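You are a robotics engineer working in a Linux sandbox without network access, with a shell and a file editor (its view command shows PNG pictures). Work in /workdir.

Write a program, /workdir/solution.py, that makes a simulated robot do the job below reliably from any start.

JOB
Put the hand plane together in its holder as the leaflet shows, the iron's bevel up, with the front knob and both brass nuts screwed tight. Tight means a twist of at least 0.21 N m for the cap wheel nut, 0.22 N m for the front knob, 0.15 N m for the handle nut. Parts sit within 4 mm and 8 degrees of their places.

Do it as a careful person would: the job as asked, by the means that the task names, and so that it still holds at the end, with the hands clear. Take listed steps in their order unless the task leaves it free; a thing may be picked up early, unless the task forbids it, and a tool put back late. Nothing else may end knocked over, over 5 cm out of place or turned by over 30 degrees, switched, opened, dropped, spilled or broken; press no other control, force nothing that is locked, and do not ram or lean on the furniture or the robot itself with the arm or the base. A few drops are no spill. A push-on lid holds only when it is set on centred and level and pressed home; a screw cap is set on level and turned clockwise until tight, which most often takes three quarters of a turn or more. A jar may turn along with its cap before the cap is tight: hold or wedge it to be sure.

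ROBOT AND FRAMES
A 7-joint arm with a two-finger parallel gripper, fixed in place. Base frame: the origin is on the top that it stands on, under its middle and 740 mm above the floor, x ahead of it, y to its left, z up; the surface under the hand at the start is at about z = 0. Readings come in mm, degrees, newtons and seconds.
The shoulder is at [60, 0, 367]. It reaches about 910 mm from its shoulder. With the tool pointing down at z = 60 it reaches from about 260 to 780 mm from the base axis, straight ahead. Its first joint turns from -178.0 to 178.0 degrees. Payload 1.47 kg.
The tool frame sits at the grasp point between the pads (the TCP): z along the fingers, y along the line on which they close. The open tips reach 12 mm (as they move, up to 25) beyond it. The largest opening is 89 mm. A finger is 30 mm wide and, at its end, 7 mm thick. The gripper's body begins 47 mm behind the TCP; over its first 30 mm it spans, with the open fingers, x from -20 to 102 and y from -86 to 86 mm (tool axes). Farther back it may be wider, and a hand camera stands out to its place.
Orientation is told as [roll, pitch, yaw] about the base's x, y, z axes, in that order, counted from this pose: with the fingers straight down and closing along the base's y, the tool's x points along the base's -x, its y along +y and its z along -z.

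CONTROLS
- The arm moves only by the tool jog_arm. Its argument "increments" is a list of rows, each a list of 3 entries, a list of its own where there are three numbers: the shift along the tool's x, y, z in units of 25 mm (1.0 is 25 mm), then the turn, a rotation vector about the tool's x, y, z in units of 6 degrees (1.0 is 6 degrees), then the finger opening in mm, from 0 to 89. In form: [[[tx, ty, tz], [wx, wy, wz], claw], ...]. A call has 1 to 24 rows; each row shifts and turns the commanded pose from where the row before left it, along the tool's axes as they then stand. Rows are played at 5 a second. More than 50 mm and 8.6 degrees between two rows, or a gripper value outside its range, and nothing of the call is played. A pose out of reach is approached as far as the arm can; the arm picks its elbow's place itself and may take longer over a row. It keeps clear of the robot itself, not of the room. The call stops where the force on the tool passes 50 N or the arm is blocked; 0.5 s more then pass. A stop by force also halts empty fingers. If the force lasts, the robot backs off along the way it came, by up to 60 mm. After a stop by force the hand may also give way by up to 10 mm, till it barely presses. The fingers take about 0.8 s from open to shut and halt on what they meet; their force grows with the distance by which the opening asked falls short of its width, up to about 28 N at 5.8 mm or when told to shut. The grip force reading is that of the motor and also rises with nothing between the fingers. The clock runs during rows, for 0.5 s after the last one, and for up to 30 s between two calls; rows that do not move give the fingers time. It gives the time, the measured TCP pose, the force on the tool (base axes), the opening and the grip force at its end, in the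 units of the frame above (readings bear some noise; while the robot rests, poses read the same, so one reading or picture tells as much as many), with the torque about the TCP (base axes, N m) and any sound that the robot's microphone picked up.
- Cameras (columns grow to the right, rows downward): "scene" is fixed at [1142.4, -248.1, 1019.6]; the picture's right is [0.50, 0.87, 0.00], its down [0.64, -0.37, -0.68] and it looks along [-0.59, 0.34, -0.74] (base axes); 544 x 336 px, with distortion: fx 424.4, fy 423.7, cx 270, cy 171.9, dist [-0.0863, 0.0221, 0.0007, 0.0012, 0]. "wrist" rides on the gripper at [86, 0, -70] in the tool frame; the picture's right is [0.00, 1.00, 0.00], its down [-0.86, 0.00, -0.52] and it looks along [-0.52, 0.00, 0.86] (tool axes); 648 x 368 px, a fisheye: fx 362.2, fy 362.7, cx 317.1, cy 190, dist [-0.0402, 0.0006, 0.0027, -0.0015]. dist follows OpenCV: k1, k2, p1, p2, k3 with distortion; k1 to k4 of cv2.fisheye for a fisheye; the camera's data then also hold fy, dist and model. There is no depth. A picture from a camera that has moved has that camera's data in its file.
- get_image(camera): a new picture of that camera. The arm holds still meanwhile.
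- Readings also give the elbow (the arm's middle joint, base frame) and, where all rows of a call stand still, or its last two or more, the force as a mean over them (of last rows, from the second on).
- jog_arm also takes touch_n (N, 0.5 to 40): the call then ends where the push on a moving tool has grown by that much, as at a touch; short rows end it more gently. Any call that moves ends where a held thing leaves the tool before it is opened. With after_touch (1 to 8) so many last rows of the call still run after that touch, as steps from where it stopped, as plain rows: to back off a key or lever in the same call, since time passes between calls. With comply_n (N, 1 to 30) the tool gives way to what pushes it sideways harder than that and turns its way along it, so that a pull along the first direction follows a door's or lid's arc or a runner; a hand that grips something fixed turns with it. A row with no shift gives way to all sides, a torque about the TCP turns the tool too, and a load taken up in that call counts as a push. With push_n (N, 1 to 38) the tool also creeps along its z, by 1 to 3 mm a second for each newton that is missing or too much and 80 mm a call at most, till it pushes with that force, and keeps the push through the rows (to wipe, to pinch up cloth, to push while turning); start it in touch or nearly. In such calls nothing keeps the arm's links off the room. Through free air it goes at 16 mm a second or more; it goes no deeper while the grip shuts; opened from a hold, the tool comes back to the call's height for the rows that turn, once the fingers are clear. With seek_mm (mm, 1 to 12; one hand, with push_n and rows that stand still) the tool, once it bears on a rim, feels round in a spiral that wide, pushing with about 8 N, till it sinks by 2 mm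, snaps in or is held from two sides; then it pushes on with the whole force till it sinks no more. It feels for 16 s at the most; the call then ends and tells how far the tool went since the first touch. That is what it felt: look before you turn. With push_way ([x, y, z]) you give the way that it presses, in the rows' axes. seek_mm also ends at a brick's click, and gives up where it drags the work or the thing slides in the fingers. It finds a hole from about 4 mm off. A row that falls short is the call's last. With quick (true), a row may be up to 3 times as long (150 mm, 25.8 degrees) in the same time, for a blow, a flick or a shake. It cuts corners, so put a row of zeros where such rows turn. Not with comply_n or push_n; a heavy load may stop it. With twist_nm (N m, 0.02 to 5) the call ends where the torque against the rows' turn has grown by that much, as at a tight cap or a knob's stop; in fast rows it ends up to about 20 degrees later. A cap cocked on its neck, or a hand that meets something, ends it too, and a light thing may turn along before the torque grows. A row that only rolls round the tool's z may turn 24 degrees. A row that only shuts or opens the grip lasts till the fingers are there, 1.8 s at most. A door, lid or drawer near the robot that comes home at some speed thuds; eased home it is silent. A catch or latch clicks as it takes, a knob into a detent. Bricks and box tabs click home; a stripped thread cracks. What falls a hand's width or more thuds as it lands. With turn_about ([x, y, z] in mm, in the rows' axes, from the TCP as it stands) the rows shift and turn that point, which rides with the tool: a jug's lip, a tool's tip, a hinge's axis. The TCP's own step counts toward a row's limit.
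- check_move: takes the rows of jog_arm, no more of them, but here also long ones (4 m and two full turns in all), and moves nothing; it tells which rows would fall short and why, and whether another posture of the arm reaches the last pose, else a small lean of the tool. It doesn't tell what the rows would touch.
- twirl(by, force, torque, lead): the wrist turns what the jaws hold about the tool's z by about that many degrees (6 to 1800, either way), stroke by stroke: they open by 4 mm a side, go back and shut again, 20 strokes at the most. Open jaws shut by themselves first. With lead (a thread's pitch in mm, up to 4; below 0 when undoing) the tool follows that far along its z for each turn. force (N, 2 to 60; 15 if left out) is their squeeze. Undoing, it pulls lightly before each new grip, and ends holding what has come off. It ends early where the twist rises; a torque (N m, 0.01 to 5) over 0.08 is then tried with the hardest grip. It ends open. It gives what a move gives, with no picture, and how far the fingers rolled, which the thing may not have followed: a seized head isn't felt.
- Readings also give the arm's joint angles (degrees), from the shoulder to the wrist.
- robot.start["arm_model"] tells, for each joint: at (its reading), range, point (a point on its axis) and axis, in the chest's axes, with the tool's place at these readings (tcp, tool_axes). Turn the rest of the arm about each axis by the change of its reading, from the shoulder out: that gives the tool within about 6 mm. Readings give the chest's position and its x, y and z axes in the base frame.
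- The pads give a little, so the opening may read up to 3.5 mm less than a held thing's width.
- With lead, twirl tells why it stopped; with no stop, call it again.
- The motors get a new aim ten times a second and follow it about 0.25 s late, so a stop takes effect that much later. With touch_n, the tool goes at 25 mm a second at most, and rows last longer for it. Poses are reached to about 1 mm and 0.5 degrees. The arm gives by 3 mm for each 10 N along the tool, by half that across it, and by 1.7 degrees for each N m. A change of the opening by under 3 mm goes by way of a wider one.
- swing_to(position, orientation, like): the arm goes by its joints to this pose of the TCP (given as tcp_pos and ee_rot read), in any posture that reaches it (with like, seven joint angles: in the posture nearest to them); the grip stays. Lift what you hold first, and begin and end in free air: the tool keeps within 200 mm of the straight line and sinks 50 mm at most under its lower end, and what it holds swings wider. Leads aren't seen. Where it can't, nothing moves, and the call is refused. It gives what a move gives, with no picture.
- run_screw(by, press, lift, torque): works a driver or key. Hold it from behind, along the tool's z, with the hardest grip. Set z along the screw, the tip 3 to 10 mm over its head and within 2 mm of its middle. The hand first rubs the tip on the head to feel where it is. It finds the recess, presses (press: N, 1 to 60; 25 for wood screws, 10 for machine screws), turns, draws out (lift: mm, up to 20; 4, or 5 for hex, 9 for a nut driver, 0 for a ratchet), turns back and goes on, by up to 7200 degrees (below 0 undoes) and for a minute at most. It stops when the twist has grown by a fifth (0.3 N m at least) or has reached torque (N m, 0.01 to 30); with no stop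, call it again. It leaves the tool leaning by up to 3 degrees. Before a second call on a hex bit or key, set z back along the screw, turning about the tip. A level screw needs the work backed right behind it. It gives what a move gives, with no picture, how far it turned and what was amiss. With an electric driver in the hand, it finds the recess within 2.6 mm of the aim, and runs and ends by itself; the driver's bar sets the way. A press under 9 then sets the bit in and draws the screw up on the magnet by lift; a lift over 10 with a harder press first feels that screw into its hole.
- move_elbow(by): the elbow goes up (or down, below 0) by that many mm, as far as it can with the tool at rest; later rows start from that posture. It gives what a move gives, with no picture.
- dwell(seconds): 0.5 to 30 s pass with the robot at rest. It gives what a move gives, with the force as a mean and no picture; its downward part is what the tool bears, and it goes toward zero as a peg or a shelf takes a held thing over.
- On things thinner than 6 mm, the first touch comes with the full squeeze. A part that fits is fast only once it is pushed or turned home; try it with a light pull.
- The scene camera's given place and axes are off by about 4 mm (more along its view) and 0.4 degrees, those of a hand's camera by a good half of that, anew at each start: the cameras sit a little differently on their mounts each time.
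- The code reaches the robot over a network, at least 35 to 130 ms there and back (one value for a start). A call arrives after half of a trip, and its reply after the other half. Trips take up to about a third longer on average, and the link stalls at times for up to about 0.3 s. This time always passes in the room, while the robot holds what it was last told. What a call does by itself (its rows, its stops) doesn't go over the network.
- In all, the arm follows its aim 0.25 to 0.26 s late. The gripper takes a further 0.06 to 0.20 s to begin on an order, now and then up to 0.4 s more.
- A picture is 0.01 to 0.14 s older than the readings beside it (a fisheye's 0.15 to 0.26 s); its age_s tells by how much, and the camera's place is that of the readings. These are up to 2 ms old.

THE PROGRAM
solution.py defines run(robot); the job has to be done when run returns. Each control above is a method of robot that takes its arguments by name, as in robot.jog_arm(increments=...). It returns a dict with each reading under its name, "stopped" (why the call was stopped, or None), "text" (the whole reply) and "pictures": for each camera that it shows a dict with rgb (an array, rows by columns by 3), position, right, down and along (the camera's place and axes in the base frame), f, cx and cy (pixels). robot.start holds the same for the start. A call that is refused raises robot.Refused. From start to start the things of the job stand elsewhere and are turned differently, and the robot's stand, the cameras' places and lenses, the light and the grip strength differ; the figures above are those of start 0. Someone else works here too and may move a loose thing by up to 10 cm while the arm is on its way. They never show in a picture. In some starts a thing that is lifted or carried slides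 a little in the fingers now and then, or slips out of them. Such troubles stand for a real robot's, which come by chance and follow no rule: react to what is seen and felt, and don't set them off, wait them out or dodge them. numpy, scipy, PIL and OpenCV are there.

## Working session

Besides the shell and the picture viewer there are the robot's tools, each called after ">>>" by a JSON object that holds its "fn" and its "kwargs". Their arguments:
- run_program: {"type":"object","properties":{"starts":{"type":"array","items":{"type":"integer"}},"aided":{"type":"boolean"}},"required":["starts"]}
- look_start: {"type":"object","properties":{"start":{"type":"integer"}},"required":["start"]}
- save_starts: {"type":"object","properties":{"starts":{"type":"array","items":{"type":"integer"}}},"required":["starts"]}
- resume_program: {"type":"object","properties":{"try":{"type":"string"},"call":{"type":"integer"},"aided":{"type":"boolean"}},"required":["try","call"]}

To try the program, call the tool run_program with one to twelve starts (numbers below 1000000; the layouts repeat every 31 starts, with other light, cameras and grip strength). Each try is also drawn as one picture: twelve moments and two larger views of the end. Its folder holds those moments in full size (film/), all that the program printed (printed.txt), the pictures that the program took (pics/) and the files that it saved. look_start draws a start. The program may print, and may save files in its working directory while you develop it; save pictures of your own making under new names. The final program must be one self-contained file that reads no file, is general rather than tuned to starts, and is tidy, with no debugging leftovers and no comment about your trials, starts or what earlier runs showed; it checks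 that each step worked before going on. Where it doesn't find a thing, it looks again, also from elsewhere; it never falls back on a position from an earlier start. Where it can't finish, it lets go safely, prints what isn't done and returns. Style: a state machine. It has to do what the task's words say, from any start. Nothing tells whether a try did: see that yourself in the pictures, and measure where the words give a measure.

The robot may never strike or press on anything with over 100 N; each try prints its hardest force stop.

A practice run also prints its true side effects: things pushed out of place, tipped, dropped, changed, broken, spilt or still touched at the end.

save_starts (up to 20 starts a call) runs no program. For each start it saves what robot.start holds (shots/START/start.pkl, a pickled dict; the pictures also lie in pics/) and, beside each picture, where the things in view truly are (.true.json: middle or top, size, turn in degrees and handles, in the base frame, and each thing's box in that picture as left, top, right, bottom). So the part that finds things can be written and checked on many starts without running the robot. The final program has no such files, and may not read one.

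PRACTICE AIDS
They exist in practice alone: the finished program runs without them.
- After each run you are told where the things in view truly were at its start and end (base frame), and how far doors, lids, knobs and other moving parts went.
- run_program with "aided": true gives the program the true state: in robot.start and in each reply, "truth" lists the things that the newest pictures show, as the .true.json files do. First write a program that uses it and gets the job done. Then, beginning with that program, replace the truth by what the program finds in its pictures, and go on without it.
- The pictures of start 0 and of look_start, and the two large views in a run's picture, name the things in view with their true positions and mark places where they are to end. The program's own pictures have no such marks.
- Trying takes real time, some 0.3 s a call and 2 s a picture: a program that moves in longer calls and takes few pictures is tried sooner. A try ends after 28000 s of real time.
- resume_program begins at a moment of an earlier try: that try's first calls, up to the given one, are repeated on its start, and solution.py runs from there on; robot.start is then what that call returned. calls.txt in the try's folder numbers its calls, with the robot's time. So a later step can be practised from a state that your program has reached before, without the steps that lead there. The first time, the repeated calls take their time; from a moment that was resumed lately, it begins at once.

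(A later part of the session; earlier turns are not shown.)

```bash
cd /workdir; ls; ls dev; wc -l dev/*.py; cat dev/build.py 2>/dev/null || cat build.py
```

```text
dev
dev_v1
dev_v2
dev_v3
dev_v4
pics
runs
shots
solution.py
start0
ba.py
base0.py
build.py
cal005.pkl
cam.py
dig.sh
e1.py
e10.py
e11.py
e12.py
e13.py
e2.py
e3.py
e4.py
e5.py
e6.py
e7.py
e8.py
e9.py
ed.py
fit1.py
fit2.py
fit3.py
fit4.py
lib.py
m1_geom.py
m2_parts.py
m3_vision.py
m4_plan.py
m5_arm.py
m6_job.py
m9_debug.py
rep.sh
sh.py
shape.py
t10.py
t11.py
t12.py
t13.py
t14.py
t15.py
t16.py
t17.py
t18.py
t19.py
t2.py
t20.py
t21.py
t22.py
t23.py
t24.py
t25.py
t3.py
t5.py
t6.py
t7.py
t8.py
t9.py
t_plan.py
truth.py
x1.py
x2.py
x3.py
x4.py
x5.py
    49 dev/ba.py
    65 dev/base0.py
    26 dev/build.py
    46 dev/cam.py
    19 dev/e1.py
    58 dev/e10.py
     8 dev/e11.py
    49 dev/e12.py
     9 dev/e13.py
    37 dev/e2.py
    14 dev/e3.py
    18 dev/e4.py
   152 dev/e5.py
    35 dev/e6.py
    27 dev/e7.py
    67 dev/e8.py
    17 dev/e9.py
     5 dev/ed.py
    24 dev/fit1.py
    18 dev/fit2.py
    35 dev/fit3.py
    23 dev/fit4.py
    53 dev/lib.py
   119 dev/m1_geom.py
   225 dev/m2_parts.py
   549 dev/m3_vision.py
   304 dev/m4_plan.py
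    97 dev/m5_arm.py
   582 dev/m6_job.py
   139 dev/m9_debug.py
    10 dev/sh.py
    35 dev/shape.py
    13 dev/t10.py
    13 dev/t11.py
     8 dev/t12.py
    11 dev/t13.py
     5 dev/t14.py
     8 dev/t15.py
    30 dev/t16.py
    16 dev/t17.py
    13 dev/t18.py
     6 dev/t19.py
     8 dev/t2.py
     7 dev/t20.py
    11 dev/t21.py
     6 dev/t22.py
    12 dev/t23.py
     5 dev/t24.py
     8 dev/t25.py
    18 dev/t3.py
    12 dev/t5.py
    10 dev/t6.py
    37 dev/t7.py
    19 dev/t8.py
    13 dev/t9.py
    16 dev/t_plan.py
     7 dev/truth.py
     8 dev/x1.py
    15 dev/x2.py
    15 dev/x3.py
     3 dev/x4.py
     9 dev/x5.py
  3276 total
#!/usr/bin/env python3
"""build.py [stop=STATE] [resume=RUN:CALL] [exp=file] | final"""
import sys,glob,pickle,base64,zlib,re
A=dict(a.split('=',1) if '=' in a else (a,1) for a in sys.argv[1:])
src=''.join(open(f).read() for f in sorted(glob.glob('/workdir/dev/m[1-8]_*.py')))
if 'final' in A:
    src=re.sub(r'(?m)^ *(note|show)\(.*\n','',src)
else:
    src+=open('/workdir/dev/m9_debug.py').read()
    src+='STOP=%r\n'%A.get('stop')
    src+='FAST=%r\nMAXT=%d\n'%('fast' in A,int(A.get('maxt',99)))
    src+='DROP=%s\nDROP_PARTS=%s\nSEED=%s\n'%(A.get('drop'),'[%s]'%A['parts'] if 'parts' in A else None,A.get('seed',0))
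    src+='AT=%d\n'%int(A.get('at',0))
    if 'resume' in A:
        r,c=A['resume'].split(':'); r,st=(r.split('.')+['*'])[:2]; d=pickle.load(open(glob.glob('/workdir/runs/%03d_start%s/dbg.pkl'%(int(r),st))[0],'rb'))
        import io
        class Un(pickle.Unpickler):
            def persistent_load(s,k): return type('T',(),{})
        rec=[dict(d['views'][i],truth=None) for i in Un(io.BytesIO(d['snaps'][int(c)])).load().get('record',[])]
        import cv2
        for v in rec: v['picture']=dict(v['picture'],rgb=cv2.imencode('.jpg',cv2.imdecode(v['picture']['rgb'],1),[1,97,cv2.IMWRITE_JPEG_SAMPLING_FACTOR,cv2.IMWRITE_JPEG_SAMPLING_FACTOR_444])[1])
        src+='RESUME=(%d,%r,%r)\n'%(int(c),base64.b64encode(zlib.compress(d['snaps'][int(c)])).decode(),base64.b64encode(pickle.dumps(rec)).decode())
    else: src+='RESUME=None\n'
    if 'exp' in A: src+=open('/workdir/dev/'+A['exp']).read()
compile(src,'solution.py','exec')
open('/workdir/solution.py','w').write(src); print('built',len(src.splitlines()),'lines')
```

```bash
cd /workdir; cp -r dev dev_v5; cd dev; ./build.py final; cat m1_geom.py m2_parts.py
```

```text
built 1850 lines
"""Assembles the hand plane in its holder, step by step as the leaflet shows.

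Lengths are in mm, angles in degrees, poses are 4 x 4 matrices. The frames of the
plane and of its parts have x towards the plane's rear and z up, with z = 0 on the
surface that the thing stands on.
"""
import functools
import itertools

import cv2
import numpy as np
from scipy.spatial import ConvexHull
from scipy.spatial.transform import Rotation


class Trouble(Exception):
    """A step did not work out."""


# ---------------------------------------------------------------- geometry

def frame(xyz=(0, 0, 0), yaw=0.0, pitch=0.0, roll=0.0):
    (cy, cp, cr), (sy, sp, sr) = (f(np.radians([yaw, pitch, roll])) for f in (np.cos, np.sin))
    return np.array([[cy * cp, cy * sp * sr - sy * cr, cy * sp * cr + sy * sr, xyz[0]],
                     [sy * cp, sy * sp * sr + cy * cr, sy * sp * cr - cy * sr, xyz[1]],
                     [-sp, cp * sr, cp * cr, xyz[2]],
                     [0, 0, 0, 1.0]])


def twist(six):
    """The pose of a shift and a rotation vector."""
    pose = frame(six[:3])
    pose[:3, :3] = cv2.Rodrigues(np.radians(np.asarray(six[3:6], float)))[0]
    return pose


def untwist(pose):
    return np.r_[pose[:3, 3], Rotation.from_matrix(pose[:3, :3]).as_rotvec(degrees=True)]


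def inv(pose):
    return np.linalg.inv(pose)


def apply(pose, points):
    return np.asarray(points, float) @ pose[:3, :3].T + pose[:3, 3]


def moved_to(pose, xyz):
    out = pose.copy()
    out[:3, 3] = xyz
    return out


def raised(pose, dz):
    return frame((0, 0, dz)) @ pose


def wrap(angle):
    return (angle + 180.0) % 360.0 - 180.0


def heading(pose):
    return np.degrees(np.arctan2(pose[1, 0], pose[0, 0]))


def tilt_of(pose):
    return np.degrees(np.arccos(np.clip(pose[2, 2], -1, 1)))


def norm(v):
    return np.linalg.norm(v, axis=-1)


DOWN = np.diag([-1.0, 1.0, -1.0, 1.0])


def split_turn(tool):
    """A tool's orientation as a lean (a level rotation vector) and a yaw."""
    upright = tool @ DOWN
    axis = np.cross([0, 0, 1.0], upright[:3, 2])
    lean = axis / max(norm(axis), 1e-9) * tilt_of(upright)
    return lean, heading(twist(np.r_[0, 0, 0, -lean]) @ upright)


def tool_pose(xyz, yaw, lean=(0, 0, 0)):
    return twist(np.r_[xyz, lean]) @ frame(yaw=yaw) @ DOWN


def box_points(low, high, step=12.0):
    """Points on the surface of a box."""
    axes = [np.linspace(a, b, max(2, int(np.ceil((b - a) / step)) + 1)) for a, b in zip(low, high)]
    grid = np.stack(np.meshgrid(*axes), -1).reshape(-1, 3)
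    return grid[(np.isclose(grid, low) | np.isclose(grid, high)).any(1)]


def box_distance(points, low, high):
    low, high = np.asarray(low, float), np.asarray(high, float)
    out = np.abs(points - (low + high) / 2) - (high - low) / 2
    return norm(np.maximum(out, 0)) + np.minimum(out.max(-1), 0)


def post_distance(points, xy, radius, top):
    out = np.stack([norm(points[:, :2] - xy) - radius, points[:, 2] - top], -1)
    return norm(np.maximum(out, 0)) + np.minimum(out.max(-1), 0)


def robust_fit(misfit, x, spread, weights, scales):
    """Gauss-Newton steps from `x` that discount misfits beyond each scale and draw `x` to zero."""
    pull = 1 / spread ** 2
    for scale in scales:
        error = misfit(x)
        jacobian = np.stack([(misfit(x + 0.01 * e) - error) / 0.01 for e in np.eye(len(x))], 1)
        w = (weights / (1 + (error / scale) ** 2)) ** 2
        x = x - np.linalg.solve(jacobian.T @ (w[:, None] * jacobian) + np.diag(pull),
                                jacobian.T @ (w * error) + pull * x)
    return x


# ---------------------------------------------------------------- the things

def ring(centre, radius, axis=2, n=32):
    a = np.linspace(0, 2 * np.pi, n, endpoint=False)
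    flat = np.c_[radius * np.cos(a), radius * np.sin(a), np.zeros(n)]
    return np.roll(flat, axis + 1, axis=1) + centre


def lathe(profile, x=0.0):
    return np.vstack([ring((x, 0, z), r) for r, z in profile])


def prism(outline, half_width):
    return np.array([(x, y, z) for x, z in outline for y in (-half_width, half_width)], float)


def block(low, high):
    return np.array(list(itertools.product(*zip(low, high))), float)


def oval(front, rear, half_width, z, power=3.0):
    """A level section between an ellipse and a rectangle."""
    unit = ring((0, 0, 0), 1.0)[:, :2]
    unit = np.sign(unit) * np.abs(unit) ** (2 / power)
    return np.c_[(front + rear) / 2 + unit[:, 0] * (rear - front) / 2, unit[:, 1] * half_width,
                 np.full(len(unit), z)]


def loft(sections):
    return [np.vstack([oval(*a), oval(*b)]) for a, b in zip(sections, sections[1:])]


def mirrored(pieces, axes=(1,)):
    for axis in axes:
        pieces = pieces + [piece * (1 - 2 * np.eye(3)[axis]) for piece in pieces]
    return pieces


def tip_reach(opening):
    """How far the fingertips reach beyond the TCP."""
    return float(np.interp(opening, [0, 20, 35, 50, 70, 89], [24.8, 25.2, 24.5, 23.0, 19.0, 12.4]))


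class Grasp:
    """A way to hold a part: the fingertips' pose in the part's frame, and the width between them."""

    def __init__(self, tips, width, cost=0.0, play=15):
        self.width, self.cost, self.opening = width, cost, min(width + play, 89)
        self.tool = tips @ DOWN @ frame((0, 0, -tip_reach(width)))


class Pinch:
    """A place where the pads can squeeze a part: `across` two faces, or `around` a round section."""

    def __init__(self, centre, width, across=None, around=None, cost=0.0):
        self.centre, self.width, self.across, self.around, self.cost = centre, width, across, around, cost

    def directions(self, pose):
        """The lines along which the fingers may close, for the part at this pose."""
        if self.around is None:
            return [pose[:3, :3] @ self.across / norm(self.across)]
        axis = pose[:3, :3] @ self.around
        level = np.cross(axis, (1e-6, 0, 1))
        return [apply(twist(np.r_[0, 0, 0, axis * turn]), level / norm(level)) for turn in range(0, 180, 30)]


class Solid:
    """A thing made of convex pieces."""

    def __init__(self, pieces):
        self.pieces, points = pieces, np.vstack(pieces)
        self.corners = points[ConvexHull(points).vertices]
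        self.low, self.high = points.min(0), points.max(0)
        self.middle, self.size = (self.low + self.high) / 2, norm(self.high - self.low)
        self.bounds = [(piece.min(0), piece.max(0), np.unique(ConvexHull(piece).equations.round(4), axis=0))
                       for piece in pieces]

    def distance(self, pose, points):
        """Each point's distance from the thing at a pose; below zero inside it."""
        local = apply(inv(pose), points)
        out = box_distance(local, self.low, self.high)
        near = local[out < 60]
        if len(near):
            out[out < 60] = np.min([np.maximum(box_distance(near, low, high), (near @ faces[:, :3].T + faces[:, 3]).max(1))
                                    for low, high, faces in self.bounds], 0)
        return out


class Part(Solid):
    """A loose part, with its colour, its marks (circles on it) and its seat in the plane's frame.

    `nose` is the x of the hole or head that goes in first, `rims` are the heights over the seat
    at which the part may catch. It is fitted with one of `grasps`; where none of them will do,
    it is taken at one of `pinches` and first stood in a better place.
    """

    def __init__(self, name, tint, pieces, marks, seat, nose, rims, grasps, pinches, torque=None):
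        super().__init__(pieces)
        self.name, self.tint, self.marks, self.seat = name, np.array(tint), marks, seat
        self.nose, self.rims = np.array([nose, 0, 0]), rims
        self.grasps, self.pinches, self.torque = grasps, pinches, torque
        self.round = torque is not None
        self.skin = skin_of(pieces)
        self.cloud = thin_out(self.skin, 150)


def skin_of(pieces, count=4000):
    """Points strewn evenly over convex pieces."""
    chance = np.random.default_rng(0)
    faces = np.vstack([piece[ConvexHull(piece).simplices] for piece in pieces])
    areas = norm(np.cross(faces[:, 1] - faces[:, 0], faces[:, 2] - faces[:, 0]))
    return np.einsum("nk,nkd->nd", chance.dirichlet([1] * 3, count), chance.choice(faces, count, p=areas / areas.sum()))


def thin_out(points, count):
    """So many of the points, as far apart as may be."""
    chosen, gaps = [], norm(points - points.mean(0))
    for _ in range(count):
        chosen.append(points[gaps.argmax()])
        gaps = np.minimum(gaps, norm(points - chosen[-1]))
    return np.array(chosen)


def bore(x, radius, height):
    return [ring((x, 0, z), radius) for z in (0, height)]


def all_round(height, width):
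    return [Grasp(frame((0, 0, height), yaw), width) for yaw in range(0, 360, 30)]


def on_bed(hole_x, lift):
    """The seat of a part that lies `lift` above the bed with its hole over the cap stud."""
    return frame((CAP_STUD, 0, BED_Z), pitch=-BED_SLOPE) @ frame(
        (lift * np.tan(np.radians(BED_SLOPE)) - hole_x, 0, lift))


BED_SLOPE, BED_Z = 12.0, 18.9
FRONT_PIN, FRONT_STUD, CAP_STUD, POCKET, REAR_PIN, ROD = -126.0, -105.0, -32.2, 2.8, 79.6, 106.0
ROD_TOP, BOSS_Z, REST_HEIGHT = 127.0, 18.0, 14.0
SCREWS = np.array([(-105, -40.7, 14.2), (-105, 40.7, 14.2), (105, -40.7, 14.2), (105, 40.7, 14.2),
                   (-155.9, 0, 14.2), (155.9, 0, 14.2)])
THREAD_LENGTH, THREAD_PITCH = 6.1, 1.0
X, Y, Z = np.eye(3)
BRASS, ROSEWOOD = (0.31, -0.28), (0.68, -0.27)

ADJUSTER = Part(
    "depth adjuster", (0.32, -0.2),
    [lathe([(6.8, 0), (6.8, 11)], -26.4), lathe([(2, 11), (2, 20.5)], -26.4),
     np.vstack([ring((x, 0, 9), 2.5, 0) for x in (-21, 15.2)]),
     np.vstack([ring((x, 0, 9), 9, 0) for x in (15.2, 33)])],
    bore(-26.4, 6.8, 11), frame((POCKET + 26.4, 0, 12)), -26.4, (15.5, 12),
    [Grasp(frame((23, 0, 5.0), 0, -14), 18), Grasp(frame((23, 0, 5.8), 180, 18), 18, cost=1)],
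    [Pinch((24, 0, 9), 18, around=X), Pinch((-26.4, 0, 6), 13.6, around=Z, cost=3),
     Pinch((0, 0, 7), 66.2, X, cost=2)])
IRON = Part(
    "plane iron", (0.3, -0.02),
    [prism([(-53, 0), (53, 0), (53, 4.8), (-46.5, 4.8)], 25.5)],
    bore(-18.5, 4.25, 4.8) + bore(16.3, 3.75, 4.8), on_bed(-18.5, 0), -18.5, (30.5, 7),
    [Grasp(frame((48, 0, -0.8)), 51), Grasp(frame((48, 0, -0.8), 0, 8), 51, cost=0.5)],
    [Pinch((x, 0, 2.4), 51, Y, cost=abs(x) / 30) for x in (-38, -20, 0, 20, 40)])
CAP = Part(
    "lever cap", (1.0, -0.09),
    [prism([(-36.4, 0), (9.2, 0), (11.4, 9.1), (-22.4, 16.3)], 21.8),
     prism([(5.2, 10.9), (10.3, 18.7), (21, 22.7), (33.8, 21), (36.5, 17), (32.6, 12.5), (27.9, 10.4), (7, 10)], 11.7)],
    [apply(frame((-11.5, 0, 13.9), pitch=BED_SLOPE), ring((0, 0, 0), 3.85)), ring((-14.5, 0, 0), 3.85)],
    on_bed(-14.5, 4.8), -14.5, (25.5,),
    [Grasp(frame((25, 0, 10.5), 0, 6), 24), Grasp(frame((25, 0, 11.5), 180, 8), 24, cost=1)],
    [Pinch((-10, 0, 7), 43.6, Y), Pinch((27, 0, 17), 23.4, Y, cost=1),
     Pinch((-17, 0, 7.5), 15.8, (0.1, 0, 1), cost=2)])
WHEEL_NUT = Part(
    "cap wheel nut", BRASS,
    [lathe([(6.7, 0), (6.7, 17.4)]), lathe([(14.5, 17.4), (14.5, 27.8)])],
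    bore(0, 3.1, 27.8) + [ring((0, 0, z), 14.2) for z in (17.4, 27.8)], frame((CAP_STUD, 0, 38.7)), 0, (10,),
    all_round(18.5, 30), [Pinch((0, 0, 22.6), 29, around=Z), Pinch((0, 0, 13.9), 27.8, Z, cost=3)], torque=0.21)
LEVER = Part(
    "mouth lever", BRASS,
    [block((-23.8, -10.8, 0), (23.2, 10.8, 2.7)), block((-23.8, -10.8, 0), (-18.5, 10.8, 19.3))],
    bore(-9, 2.8, 2.7) + bore(12, 3.7, 2.7), frame((FRONT_STUD - 12, 0, BOSS_Z)), 12, (16, 6.5),
    [Grasp(frame((-14, 0, 1.3), 180), 22), Grasp(frame((-14, 0, 1.3)), 22, cost=0.5)],
    [Pinch((-21, 0, 10), 21.6, Y), Pinch((-21.2, 0, 13), 5.3, X, cost=1), Pinch((0, 0, 1.4), 21.6, Y, cost=1),
     Pinch((-0.3, 0, 1.4), 47, X, cost=2), Pinch((8, 0, 1.4), 2.7, Z, cost=3)])
KNOB = Part(
    "front knob", ROSEWOOD,
    [lathe([(12.9, 0), (12.9, 3.4), (9.5, 12)]), lathe([(9.5, 12), (10.1, 17)]),
     lathe([(10.1, 17), (13.6, 22), (17.1, 28), (18.5, 33), (19, 38), (18.2, 43), (16.5, 47), (14.1, 50.5), (4.9, 53.1)])],
    [ring((0, 0, 53.1), 4.9), ring((0, 0, 0), 12.6)], frame((FRONT_STUD, 0, BOSS_Z + 3)), 0, (13,),
    all_round(25, 38), [Pinch((0, 0, 37), 38, around=Z)], torque=0.22)
HANDLE = Part(
    "plane handle", ROSEWOOD,
    loft([(-33.7, 33.7, 11.8, 0, 5), (-33.9, 33.4, 11.8, 9, 5), (-29.5, 28.8, 11.1, 13, 4), (-13.3, 25.3, 11.7, 19, 3),
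          (-13.3, 24, 11.6, 30, 3), (-14.6, 21.7, 11.8, 43, 3), (-20.9, 15.3, 11.8, 67, 3), (-23.2, 13.2, 11.9, 78, 3),
          (-23.9, 18.2, 11.8, 88, 3), (-22.1, 34, 11.5, 97, 3), (-18.2, 32.3, 9.2, 100, 3)]),
    bore(0, 3.4, 99.9), frame((ROD, 0, BOSS_Z)), 0, (108.5, 10),
    [Grasp(frame((-3, 0, 66)), 24), Grasp(frame((-3, 0, 66), 180), 24, cost=0.5)],
    [Pinch((-4, 0, 76), 23.7, Y), Pinch((0, 0, 55), 23.7, Y, cost=0.5),
     Pinch((0.4, 0, 55), 35.3, (1, 0, 0.26), cost=3), Pinch((5.6, 0, 94), 56.6, X, cost=2), Pinch((0, 0, 5), 67.3, X, cost=4)])
HANDLE_NUT = Part(
    "handle nut", BRASS,
    [lathe([(10.15, 0), (10.15, 14), (9.7, 14.4)])],
    bore(0, 3.15, 14.4) + bore(0, 9.7, 14.4), frame((ROD, 0, BOSS_Z + 100)), 0, (8.5,),
    all_round(3.5, 21), [Pinch((0, 0, 7.2), 20.3, around=Z), Pinch((0, 0, 7.2), 14.4, Z, cost=3)], torque=0.15)
# The handle nut looks the same either way up, but takes the thread one way only.
NUT_REVERSED = frame((0, 0, 14.4), roll=180)
PARTS = [ADJUSTER, IRON, CAP, WHEEL_NUT, LEVER, KNOB, HANDLE, HANDLE_NUT]

LEAFLET_WIDTH, LEAFLET_DEPTH, LEAFLET_HEIGHT, LEAFLET_LEAN = 420.0, 193.0, 265.0, 27.0
BACK_WALL, SIDE_WALLS, BENCH_FRONT = 320.0, 630.0, -490.0
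SHOULDER = np.array([60.0, 0.0, 367.0])

PLANE = Solid(
    [block((-167, -53, 0), (167, 53, 6)), block((-145, -31, 6), (145, 31, 12)),
     block((-143, -16, 12), (-86, 16, BOSS_Z)), block((70, -14, 12), (143, 14, BOSS_Z)),
     prism([(-66, 11), (17, 11), (17, 29.3), (-66, 12)], 27), lathe([(4, 12), (4, ROD_TOP)], ROD)]
    + [lathe([(3, 12), (3, top)], x) for x, top in ((FRONT_PIN, 24.5), (FRONT_STUD, 34), (CAP_STUD, 49), (REAR_PIN, 28))]
    + mirrored([block((81, 31, 6), (129, 50, 14.2)), block((143, 0, 6), (166, 31, 15))], (0, 1))
    + mirrored([block((-145, 27, 6), (145, 31, 20)),
                prism([(-92, 20), (-55, 41), (-25, 44), (2, 37), (31, 20)], 2) + (0, 29, 0)]))
IRON_REST = Solid([block((-40, -18, 0), (40, 18, REST_HEIGHT))])
STAND = [block((-135, -130, 66), (135, 210, 100)), lathe([(112, 0), (112, 66)]),
         lathe([(66, 100), (66, 420)], SHOULDER[0])]
LEAFLET = [np.array([(x, y, z) for x in (-LEAFLET_WIDTH / 2, LEAFLET_WIDTH / 2)
                     for y, z in ((0, 0), (LEAFLET_DEPTH, 0), (135, LEAFLET_HEIGHT))])]
```

```bash
cd /workdir/dev; sed -n 1,300p m3_vision.py
```

```text
# ---------------------------------------------------------------- seeing

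NOMINAL_MOUNT = np.array([[0, -0.8558, -0.5173, 85.7], [1, 0, 0, 0], [0, -0.5173, 0.8558, -70.3], [0, 0, 0, 1]])


class View:
    """One picture with its camera. Tints are log colour ratios relative to the bench mat."""

    def __init__(self, picture, tool=None, mount=None, opening=None):
        self.lens, self.tool, self.opening, self.before = picture, tool, opening, None
        self.rgb = picture["rgb"].astype(np.float32)
        self.size = np.array(self.rgb.shape[1::-1])
        if tool is None:
            self.pose = frame(picture["position"])
            self.pose[:3, :3] = np.array([picture["right"], picture["down"], picture["along"]]).T
        else:
            self.pose = tool @ mount
        log = np.log(cv2.GaussianBlur(self.rgb, (0, 0), 0.7) + 8)
        tint = np.dstack([log[..., 0] - log[..., 1], log[..., 2] - log[..., 1], log[..., 1]])
        teal = (tint[..., 0] < -0.12) & (tint[..., 1] > tint[..., 0]) & (tint[..., 2] > 3.7)
        self.tint = tint - (np.median(tint[teal], axis=0) if teal.sum() > 500 else np.float32([-0.4, 0, 4.8]))
        self.solid = np.clip(np.maximum(self.tint[..., 0] / 0.36, -self.tint[..., 1] / 0.5), 0, 1)

    def project(self, points, pose=None):
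        local = apply(inv(self.pose if pose is None else pose), points)
        k, z = self.lens["dist"], local[..., 2]
        if self.lens["model"] == "fisheye":
            radius = np.maximum(norm(local[..., :2]), 1e-9)
            angle = np.minimum(np.arctan2(radius, z), 1.45)
            flat = local[..., :2] * (angle * np.polyval([*k[3::-1], 1], angle ** 2) / radius)[..., None]
        else:
            flat = local[..., :2] / np.maximum(z, 1.0)[..., None]
            flat = flat * np.polyval([k[1], k[0], 1], np.minimum(norm(flat), 1.2) ** 2)[..., None]
        return flat * (self.lens["f"], self.lens["fy"]) + (self.lens["cx"], self.lens["cy"])

    def onto(self, pixels, z):
        """Where the rays through these pixels meet the level z."""
        flat = (np.asarray(pixels, float) - (self.lens["cx"], self.lens["cy"])) / (self.lens["f"], self.lens["fy"])
        seen, k = np.maximum(norm(flat), 1e-9), self.lens["dist"]
        fisheye = self.lens["model"] == "fisheye"
        true = seen
        for _ in range(6):
            true = seen / np.polyval([*k[3::-1], 1] if fisheye else [k[1], k[0], 1], true ** 2)
        flat = flat * ((np.tan(true) if fisheye else true) / seen)[..., None]
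        rays = np.concatenate([flat, np.ones_like(flat[..., :1])], -1) @ self.pose[:3, :3].T
        return self.pose[:3, 3] + rays * ((z - self.pose[2, 3]) / np.minimum(rays[..., 2], -1e-3))[..., None]

    def scale(self, point):
        """Millimetres per pixel at a point."""
        return norm(point - self.pose[:3, 3]) / self.lens["f"]

    def inside(self, pixels, margin=2):
        return np.all((pixels > margin) & (pixels < self.size - 1 - margin), axis=-1)

    def hull(self, points):
        """The indices of the points that make up a convex piece's outline, or None if it is behind."""
        local = apply(inv(self.pose), points)
        if local[:, 2].max() < 5:
            return None
        flat = local[:, :2] / np.maximum(local[:, 2:], 5)
        return cv2.convexHull((flat * 400).astype(np.float32), returnPoints=False).ravel()

    def mask(self, pieces, pose=np.eye(4), grow=0):
        """The pixels that convex pieces cover."""
        out = np.zeros(self.rgb.shape[:2], np.uint8)
        for piece in pieces:
            points = apply(pose, piece)
            order = self.hull(points)
            if order is not None:
                rim = np.linspace(points[order], points[np.roll(order, -1)], 1 if len(order) > 10 else 12,
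                                  endpoint=False, axis=1).reshape(-1, 3)
                cv2.fillPoly(out, [np.round(self.project(rim) * 8).astype(np.int32)], 1, shift=3)
        return cv2.dilate(out, np.ones((2 * grow + 1,) * 2, np.uint8)) if grow else out

    def fingers(self):
        if self.tool is None:
            return np.zeros(self.rgb.shape[:2], np.uint8)
        tip, side = tip_reach(self.opening), self.opening / 2
        finger = [block((-15, side, tip - 20), (15, side + 7, tip)),
                  block((-16, side, tip - 70), (16, side + 15, tip - 14))]
        return self.mask(finger + [piece * (1, -1, 1) for piece in finger], self.tool, grow=2)


def sample(image, pixels):
    flat = np.asarray(pixels, np.float32).reshape(-1, pixels.shape[-2], 2)
    out = cv2.remap(image, flat[..., 0], flat[..., 1], cv2.INTER_LINEAR, borderMode=cv2.BORDER_REPLICATE)
    return out.reshape(pixels.shape[:-1] + image.shape[2:])


def match_plan(views, z, patches, around, reach, yaws, cell=4.0):
    """The level pose near `around` at which rectangles show what they should, and its score."""
    steps = np.arange(-reach - 250, reach + 251, cell)
    grid = np.dstack([*np.meshgrid(steps + around[0], steps + around[1]), np.full((len(steps),) * 2, z)])
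    sums, count = {"mat": 0.0, "solid": 0.0, "dark": 0.0, "wood": 0.0}, 1e-3
    for view in views:
        pixels = view.project(grid)
        seen = view.inside(pixels) & (sample(view.fingers(), pixels) == 0)
        solid, tint = sample(view.solid, pixels), sample(view.tint, pixels)
        for name, value in (("mat", solid < 0.5), ("solid", solid >= 0.5), ("dark", tint[..., 2] < -0.55),
                            ("wood", (tint[..., 0] > 0.27) & (tint[..., 2] > -0.55))):
            sums[name] = sums[name] + value * seen
        count = count + seen
    half = int(250 / cell)
    local = np.dstack(np.meshgrid(*[np.arange(-half, half + 1) * cell] * 2))
    best = (-1.0, None)
    for yaw in yaws:
        turned, total = local @ frame(yaw=yaw)[:2, :2], 0.0
        for name, rectangles in patches:
            kernel = np.any([np.all((turned >= low) & (turned <= high), -1) for low, high in rectangles], 0)
            total = total + cv2.matchTemplate(np.float32(sums[name] / count), np.float32(kernel / kernel.sum()),
                                              cv2.TM_CCORR) / len(patches)
        row, column = np.unravel_index(total.argmax(), total.shape)
        if total[row, column] > best[0]:
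            best = (total[row, column], frame((*grid[row + half, column + half, :2], 0), yaw))
    return best[1], best[0]


HOLDER_PLAN = [("dark", [((-138, -20), (138, 20))]),
               ("wood", [((-160, 36), (160, 52)), ((-160, -52), (160, -36))]),
               ("wood", [((149, -50), (163, 50)), ((-163, -50), (-149, 50))]),
               ("mat", [((-170, 60), (170, 70)), ((-170, -70), (170, -60))]),
               ("mat", [((172, -55), (184, 55)), ((-184, -55), (-172, 55))])]
LEAFLET_PLAN = [("solid", [((-208, 2), (208, 14))]), ("mat", [((-208, -14), (208, -2))]),
                ("solid", [((-208, 2), (-185, 10)), ((185, 2), (208, 10))]),
                ("mat", [((-240, -6), (-214, 8)), ((214, -6), (240, 8))])]


def outline(view, pieces, marks, pose, hidden, spacing=3.0):
    """Points on a thing's visible outline and marks: (in its frame, outward normals, on the outline?)."""
    points, ahead, outer = [], [], []
    for index, piece in enumerate(list(pieces) + list(marks)):
        world = apply(pose, piece)
        order = view.hull(world)
        if order is None:
            continue
        loop = piece[np.r_[order, order[0]]]
        pixels = view.project(apply(pose, loop))
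        along = np.r_[0, np.cumsum(norm(np.diff(pixels, axis=0)))]
        at = np.arange(0.3, along[-1], spacing if index < len(pieces) else 1.5)
        here, there = (np.stack([np.interp(at + d, along, c, period=along[-1]) for c in loop.T], -1) for d in (-0.2, 0.2))
        points.append((here + there) / 2)
        ahead.append(there)
        outer.append(np.full(len(at), index < len(pieces)))
    if not points:
        return np.zeros((0, 3)), np.zeros((0, 2)), np.zeros(0, bool)
    points, ahead, outer = np.vstack(points), np.vstack(ahead), np.concatenate(outer)
    pixels = view.project(apply(pose, points))
    tangent = view.project(apply(pose, ahead)) - pixels
    normals = tangent[:, ::-1] * (1, -1) / np.maximum(norm(tangent), 1e-9)[:, None]
    keep = view.inside(pixels, 4) & (sample(hidden, pixels) == 0)
    keep &= ~outer | (sample(view.mask(pieces, pose).astype(np.float32), pixels + 2.0 * normals) < 0.3)
    if (~outer).any():
        eye = apply(inv(pose), view.pose[:3, 3]) - points[~outer]
        path = points[~outer][:, None] + (eye / norm(eye)[:, None])[:, None] * np.arange(2, 40, 1.5)[:, None]
        for piece in pieces:
            planes = ConvexHull(piece).equations
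            keep[~outer] &= (path @ planes[:, :3].T + planes[:, 3]).max(-1).min(-1) > -0.3
    return points[keep], normals[keep], outer[keep]


def edge_profiles(view, pixels, normals, outer, reach, on_mat):
    """How much each step along each normal looks like the thing's edge."""
    steps = np.arange(-reach - 0.5, reach + 0.6, 0.5)
    line = pixels[:, None] + steps[:, None] * normals[:, None]
    sideways = normals[:, None, ::-1] * (1, -1)
    colour = sum(sample(view.rgb, line + d * sideways) for d in (-1, 0, 1)) / 3
    change = colour[:, 2:] - colour[:, :-2]
    strength = norm(change - 0.6 * change.mean(-1, keepdims=True)) / (colour[:, 1:-1].mean(-1).mean(-1)[:, None] + 30)
    if on_mat:
        drop = (sample(view.solid, line - 2 * normals[:, None]) - sample(view.solid, line + 2 * normals[:, None]))
        strength[outer] *= np.clip(drop[outer, 1:-1] * 1.5, 0.05, 1)
    return steps[1:-1], strength


def fit_edges(views, pieces, marks, pose, spread, reaches=(6, 3, 2), on_mat=True, carried=False, hidden=None,
              prior=None):
    """Refines a pose on the edges in the views. Returns it with the share of edges that agree.

    `spread` is the expected error of the prior pose along and about its own axes. A carried
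    thing's pose is in the tool's frame.
    """
    spread, prior = np.asarray(spread, float), pose if prior is None else prior
    free = spread > 0
    hidden = hidden or [view.fingers() for view in views]
    share = 0.0

    def posed(x):
        six = np.zeros(6)
        six[free] = x
        return prior @ twist(six)

    for reach in reaches:
        found = []
        for view, covered in zip(views, hidden):
            base = view.tool if carried else np.eye(4)
            points, normals, outer = outline(view, pieces, marks, base @ pose, covered)
            if len(points) < 8:
                continue
            pixels = view.project(apply(base @ pose, points))
            steps, strength = edge_profiles(view, pixels, normals, outer, reach, on_mat)
            peak = (strength * np.exp(-0.5 * (steps / reach) ** 2)).argmax(1).clip(1, len(steps) - 2)
            a, b, c = (strength[np.arange(len(peak)), peak + d] for d in (-1, 0, 1))
            offset = steps[peak] + 0.25 * np.clip((c - a) / np.maximum(2 * b - a - c, 1e-6), -2, 2)
            weight = np.clip(b / 0.05, 0, 1) * (b >= 0.95 * np.maximum(a, c))
            found.append((view, base, points, normals, pixels + offset[:, None] * normals, outer, weight))
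        if not found:
            return pose, 0.0

        def misfit(x):
            return np.concatenate([((v.project(apply(base @ posed(x), p)) - seen) * n).sum(1)
                                   for v, base, p, n, seen, _, _ in found])

        outer, weights = (np.concatenate([f[i] for f in found]) for i in (-2, -1))
        x = robust_fit(misfit, untwist(inv(prior) @ pose)[free], spread[free], weights / 2,
                       (reach / 2, reach / 3, reach / 4, reach / 4))
        pose = posed(x)
        agree = (np.abs(misfit(x)) < 1.0) & (weights > 0.4)
        share = float(np.mean([agree[kind].mean() for kind in (outer, ~outer) if kind.sum() >= 4]))
    return pose, share


def edge_strength(view, pixels, normals):
    """From 0 to 1, how clearly an edge with each normal runs through each pixel."""
    log = np.log(cv2.GaussianBlur(view.rgb, (0, 0), 0.8) + 25)
    dx, dy = (sample(cv2.Sobel(log, cv2.CV_32F, *d, scale=1 / 8), pixels) for d in ((1, 0), (0, 1)))
    across, along = (norm(c - 0.6 * c.mean(-1, keepdims=True))
                     for c in (dx * normals[:, :1] + dy * normals[:, 1:], dy * normals[:, :1] - dx * normals[:, 1:]))
    clear = np.maximum(across - 0.7 * along, 0)
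    return clear / (clear + 0.03)


class Hold:
    """A part in the hand. Its edges in a first picture tell later how far it has tipped and slid."""

    def __init__(self, view, part, pose):
        self.first = self.pose = pose
        self.tipped = self.slid = 0.0
        self.reluctance = (0.03 if part.round else 0.01, 0.04)
        self.pinch = frame((0, 0, tip_reach(view.opening) - 5))
        points, normals, outer = outline(view, part.pieces, part.marks, view.tool @ pose, view.fingers(), 2.0)
        steps = np.arange(-2, 2.01, 0.25)
        strength = edge_strength(view, view.project(apply(view.tool @ pose, points)) + steps[:, None, None] * normals, normals)
        offsets = steps[(strength * np.exp(-0.5 * (steps[:, None] / 4) ** 2)).argmax(0)]
        keep = (strength.max(0) > 0.15) & (np.abs(offsets) < 2)
        self.points, self.normals, self.offsets = points[keep], normals[keep], (offsets[:, None] * normals)[keep]
        self.weights = (strength.max(0) * np.where(outer, 1, 1.5) * (np.abs(normals[:, 1]) + 0.1))[keep]
        self.clarity = self.scores(view, [(0, 0)])[0]

    def posed(self, tipped, slid):
        return frame((0, 0, slid)) @ self.pinch @ frame(pitch=tipped) @ inv(self.pinch) @ self.first

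    def shifted(self, tipped, slid):
        return abs(self.tipped) > tipped or abs(self.slid) > slid

    def scores(self, view, motions):
        points = np.array([apply(view.tool @ self.posed(*motion), self.points) for motion in motions])
        return edge_strength(view, view.project(points) + self.offsets, self.normals) @ self.weights / self.weights.sum()

    def follow(self, view):
        """Updates the pose from a new picture. Returns how well the edges match, about 1 at best."""
        best = last = np.array([self.tipped, self.slid])
        for tips, slides in ((np.arange(-24, 24.1, 1), np.arange(-4, 24.1, 0.5)),
                             (np.arange(-1, 1.1, 0.25), np.arange(-0.6, 0.61, 0.15))):
            motions = best + np.array(list(itertools.product(tips, slides)))
            scores = self.scores(view, motions) / self.clarity
            chosen = np.argmax(scores - np.abs(motions - last) ** 0.5 @ self.reluctance)
            best = motions[chosen]
        self.tipped, self.slid = best
        self.pose = self.posed(*best)
        return scores[chosen]


ON_BENCH = (20, 20, 0, 0, 0, 30)


def covered(view, world):
    """The pixels that show the hand, the fixed things, or what lies beyond the bench."""
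    out = view.fingers() | view.mask(STAND, grow=3) | view.mask(PLANE.pieces, world.plane, grow=4)
    if world.leaflet is not None:
        out |= view.mask(LEAFLET, world.leaflet, grow=5)
    for part in world.fitted:
        out |= view.mask(part.pieces, world.plane @ part.seat, grow=3)
    coarse = np.dstack(np.meshgrid(*[np.arange(2, n, 4) for n in view.size]))
    local = apply(inv(world.holder), view.onto(coarse, 0))
    off = (np.abs(local[..., 0]) > SIDE_WALLS - 20) | (local[..., 1] > BACK_WALL - 15) | (local[..., 1] < BENCH_FRONT + 15)
    return out | cv2.resize(off.astype(np.uint8), tuple(view.size), interpolation=cv2.INTER_NEAREST)


def blobs(view, shown):
    """The patches of a mask that may be parts: (mask, middle pixel, area in square mm, tint)."""
    count, labels, stats, middles = cv2.connectedComponentsWithStats(shown)
    out = []
    for i in range(1, count):
        scale = view.scale(view.onto(middles[i], 10))
        area = stats[i, 4] * scale ** 2
        if stats[i, 4] >= 25 and 60 < area < 14000 and scale < 1.9:
            mask = labels == i
            out.append((mask, middles[i], area, view.tint[mask].mean(0)))
    return out
```

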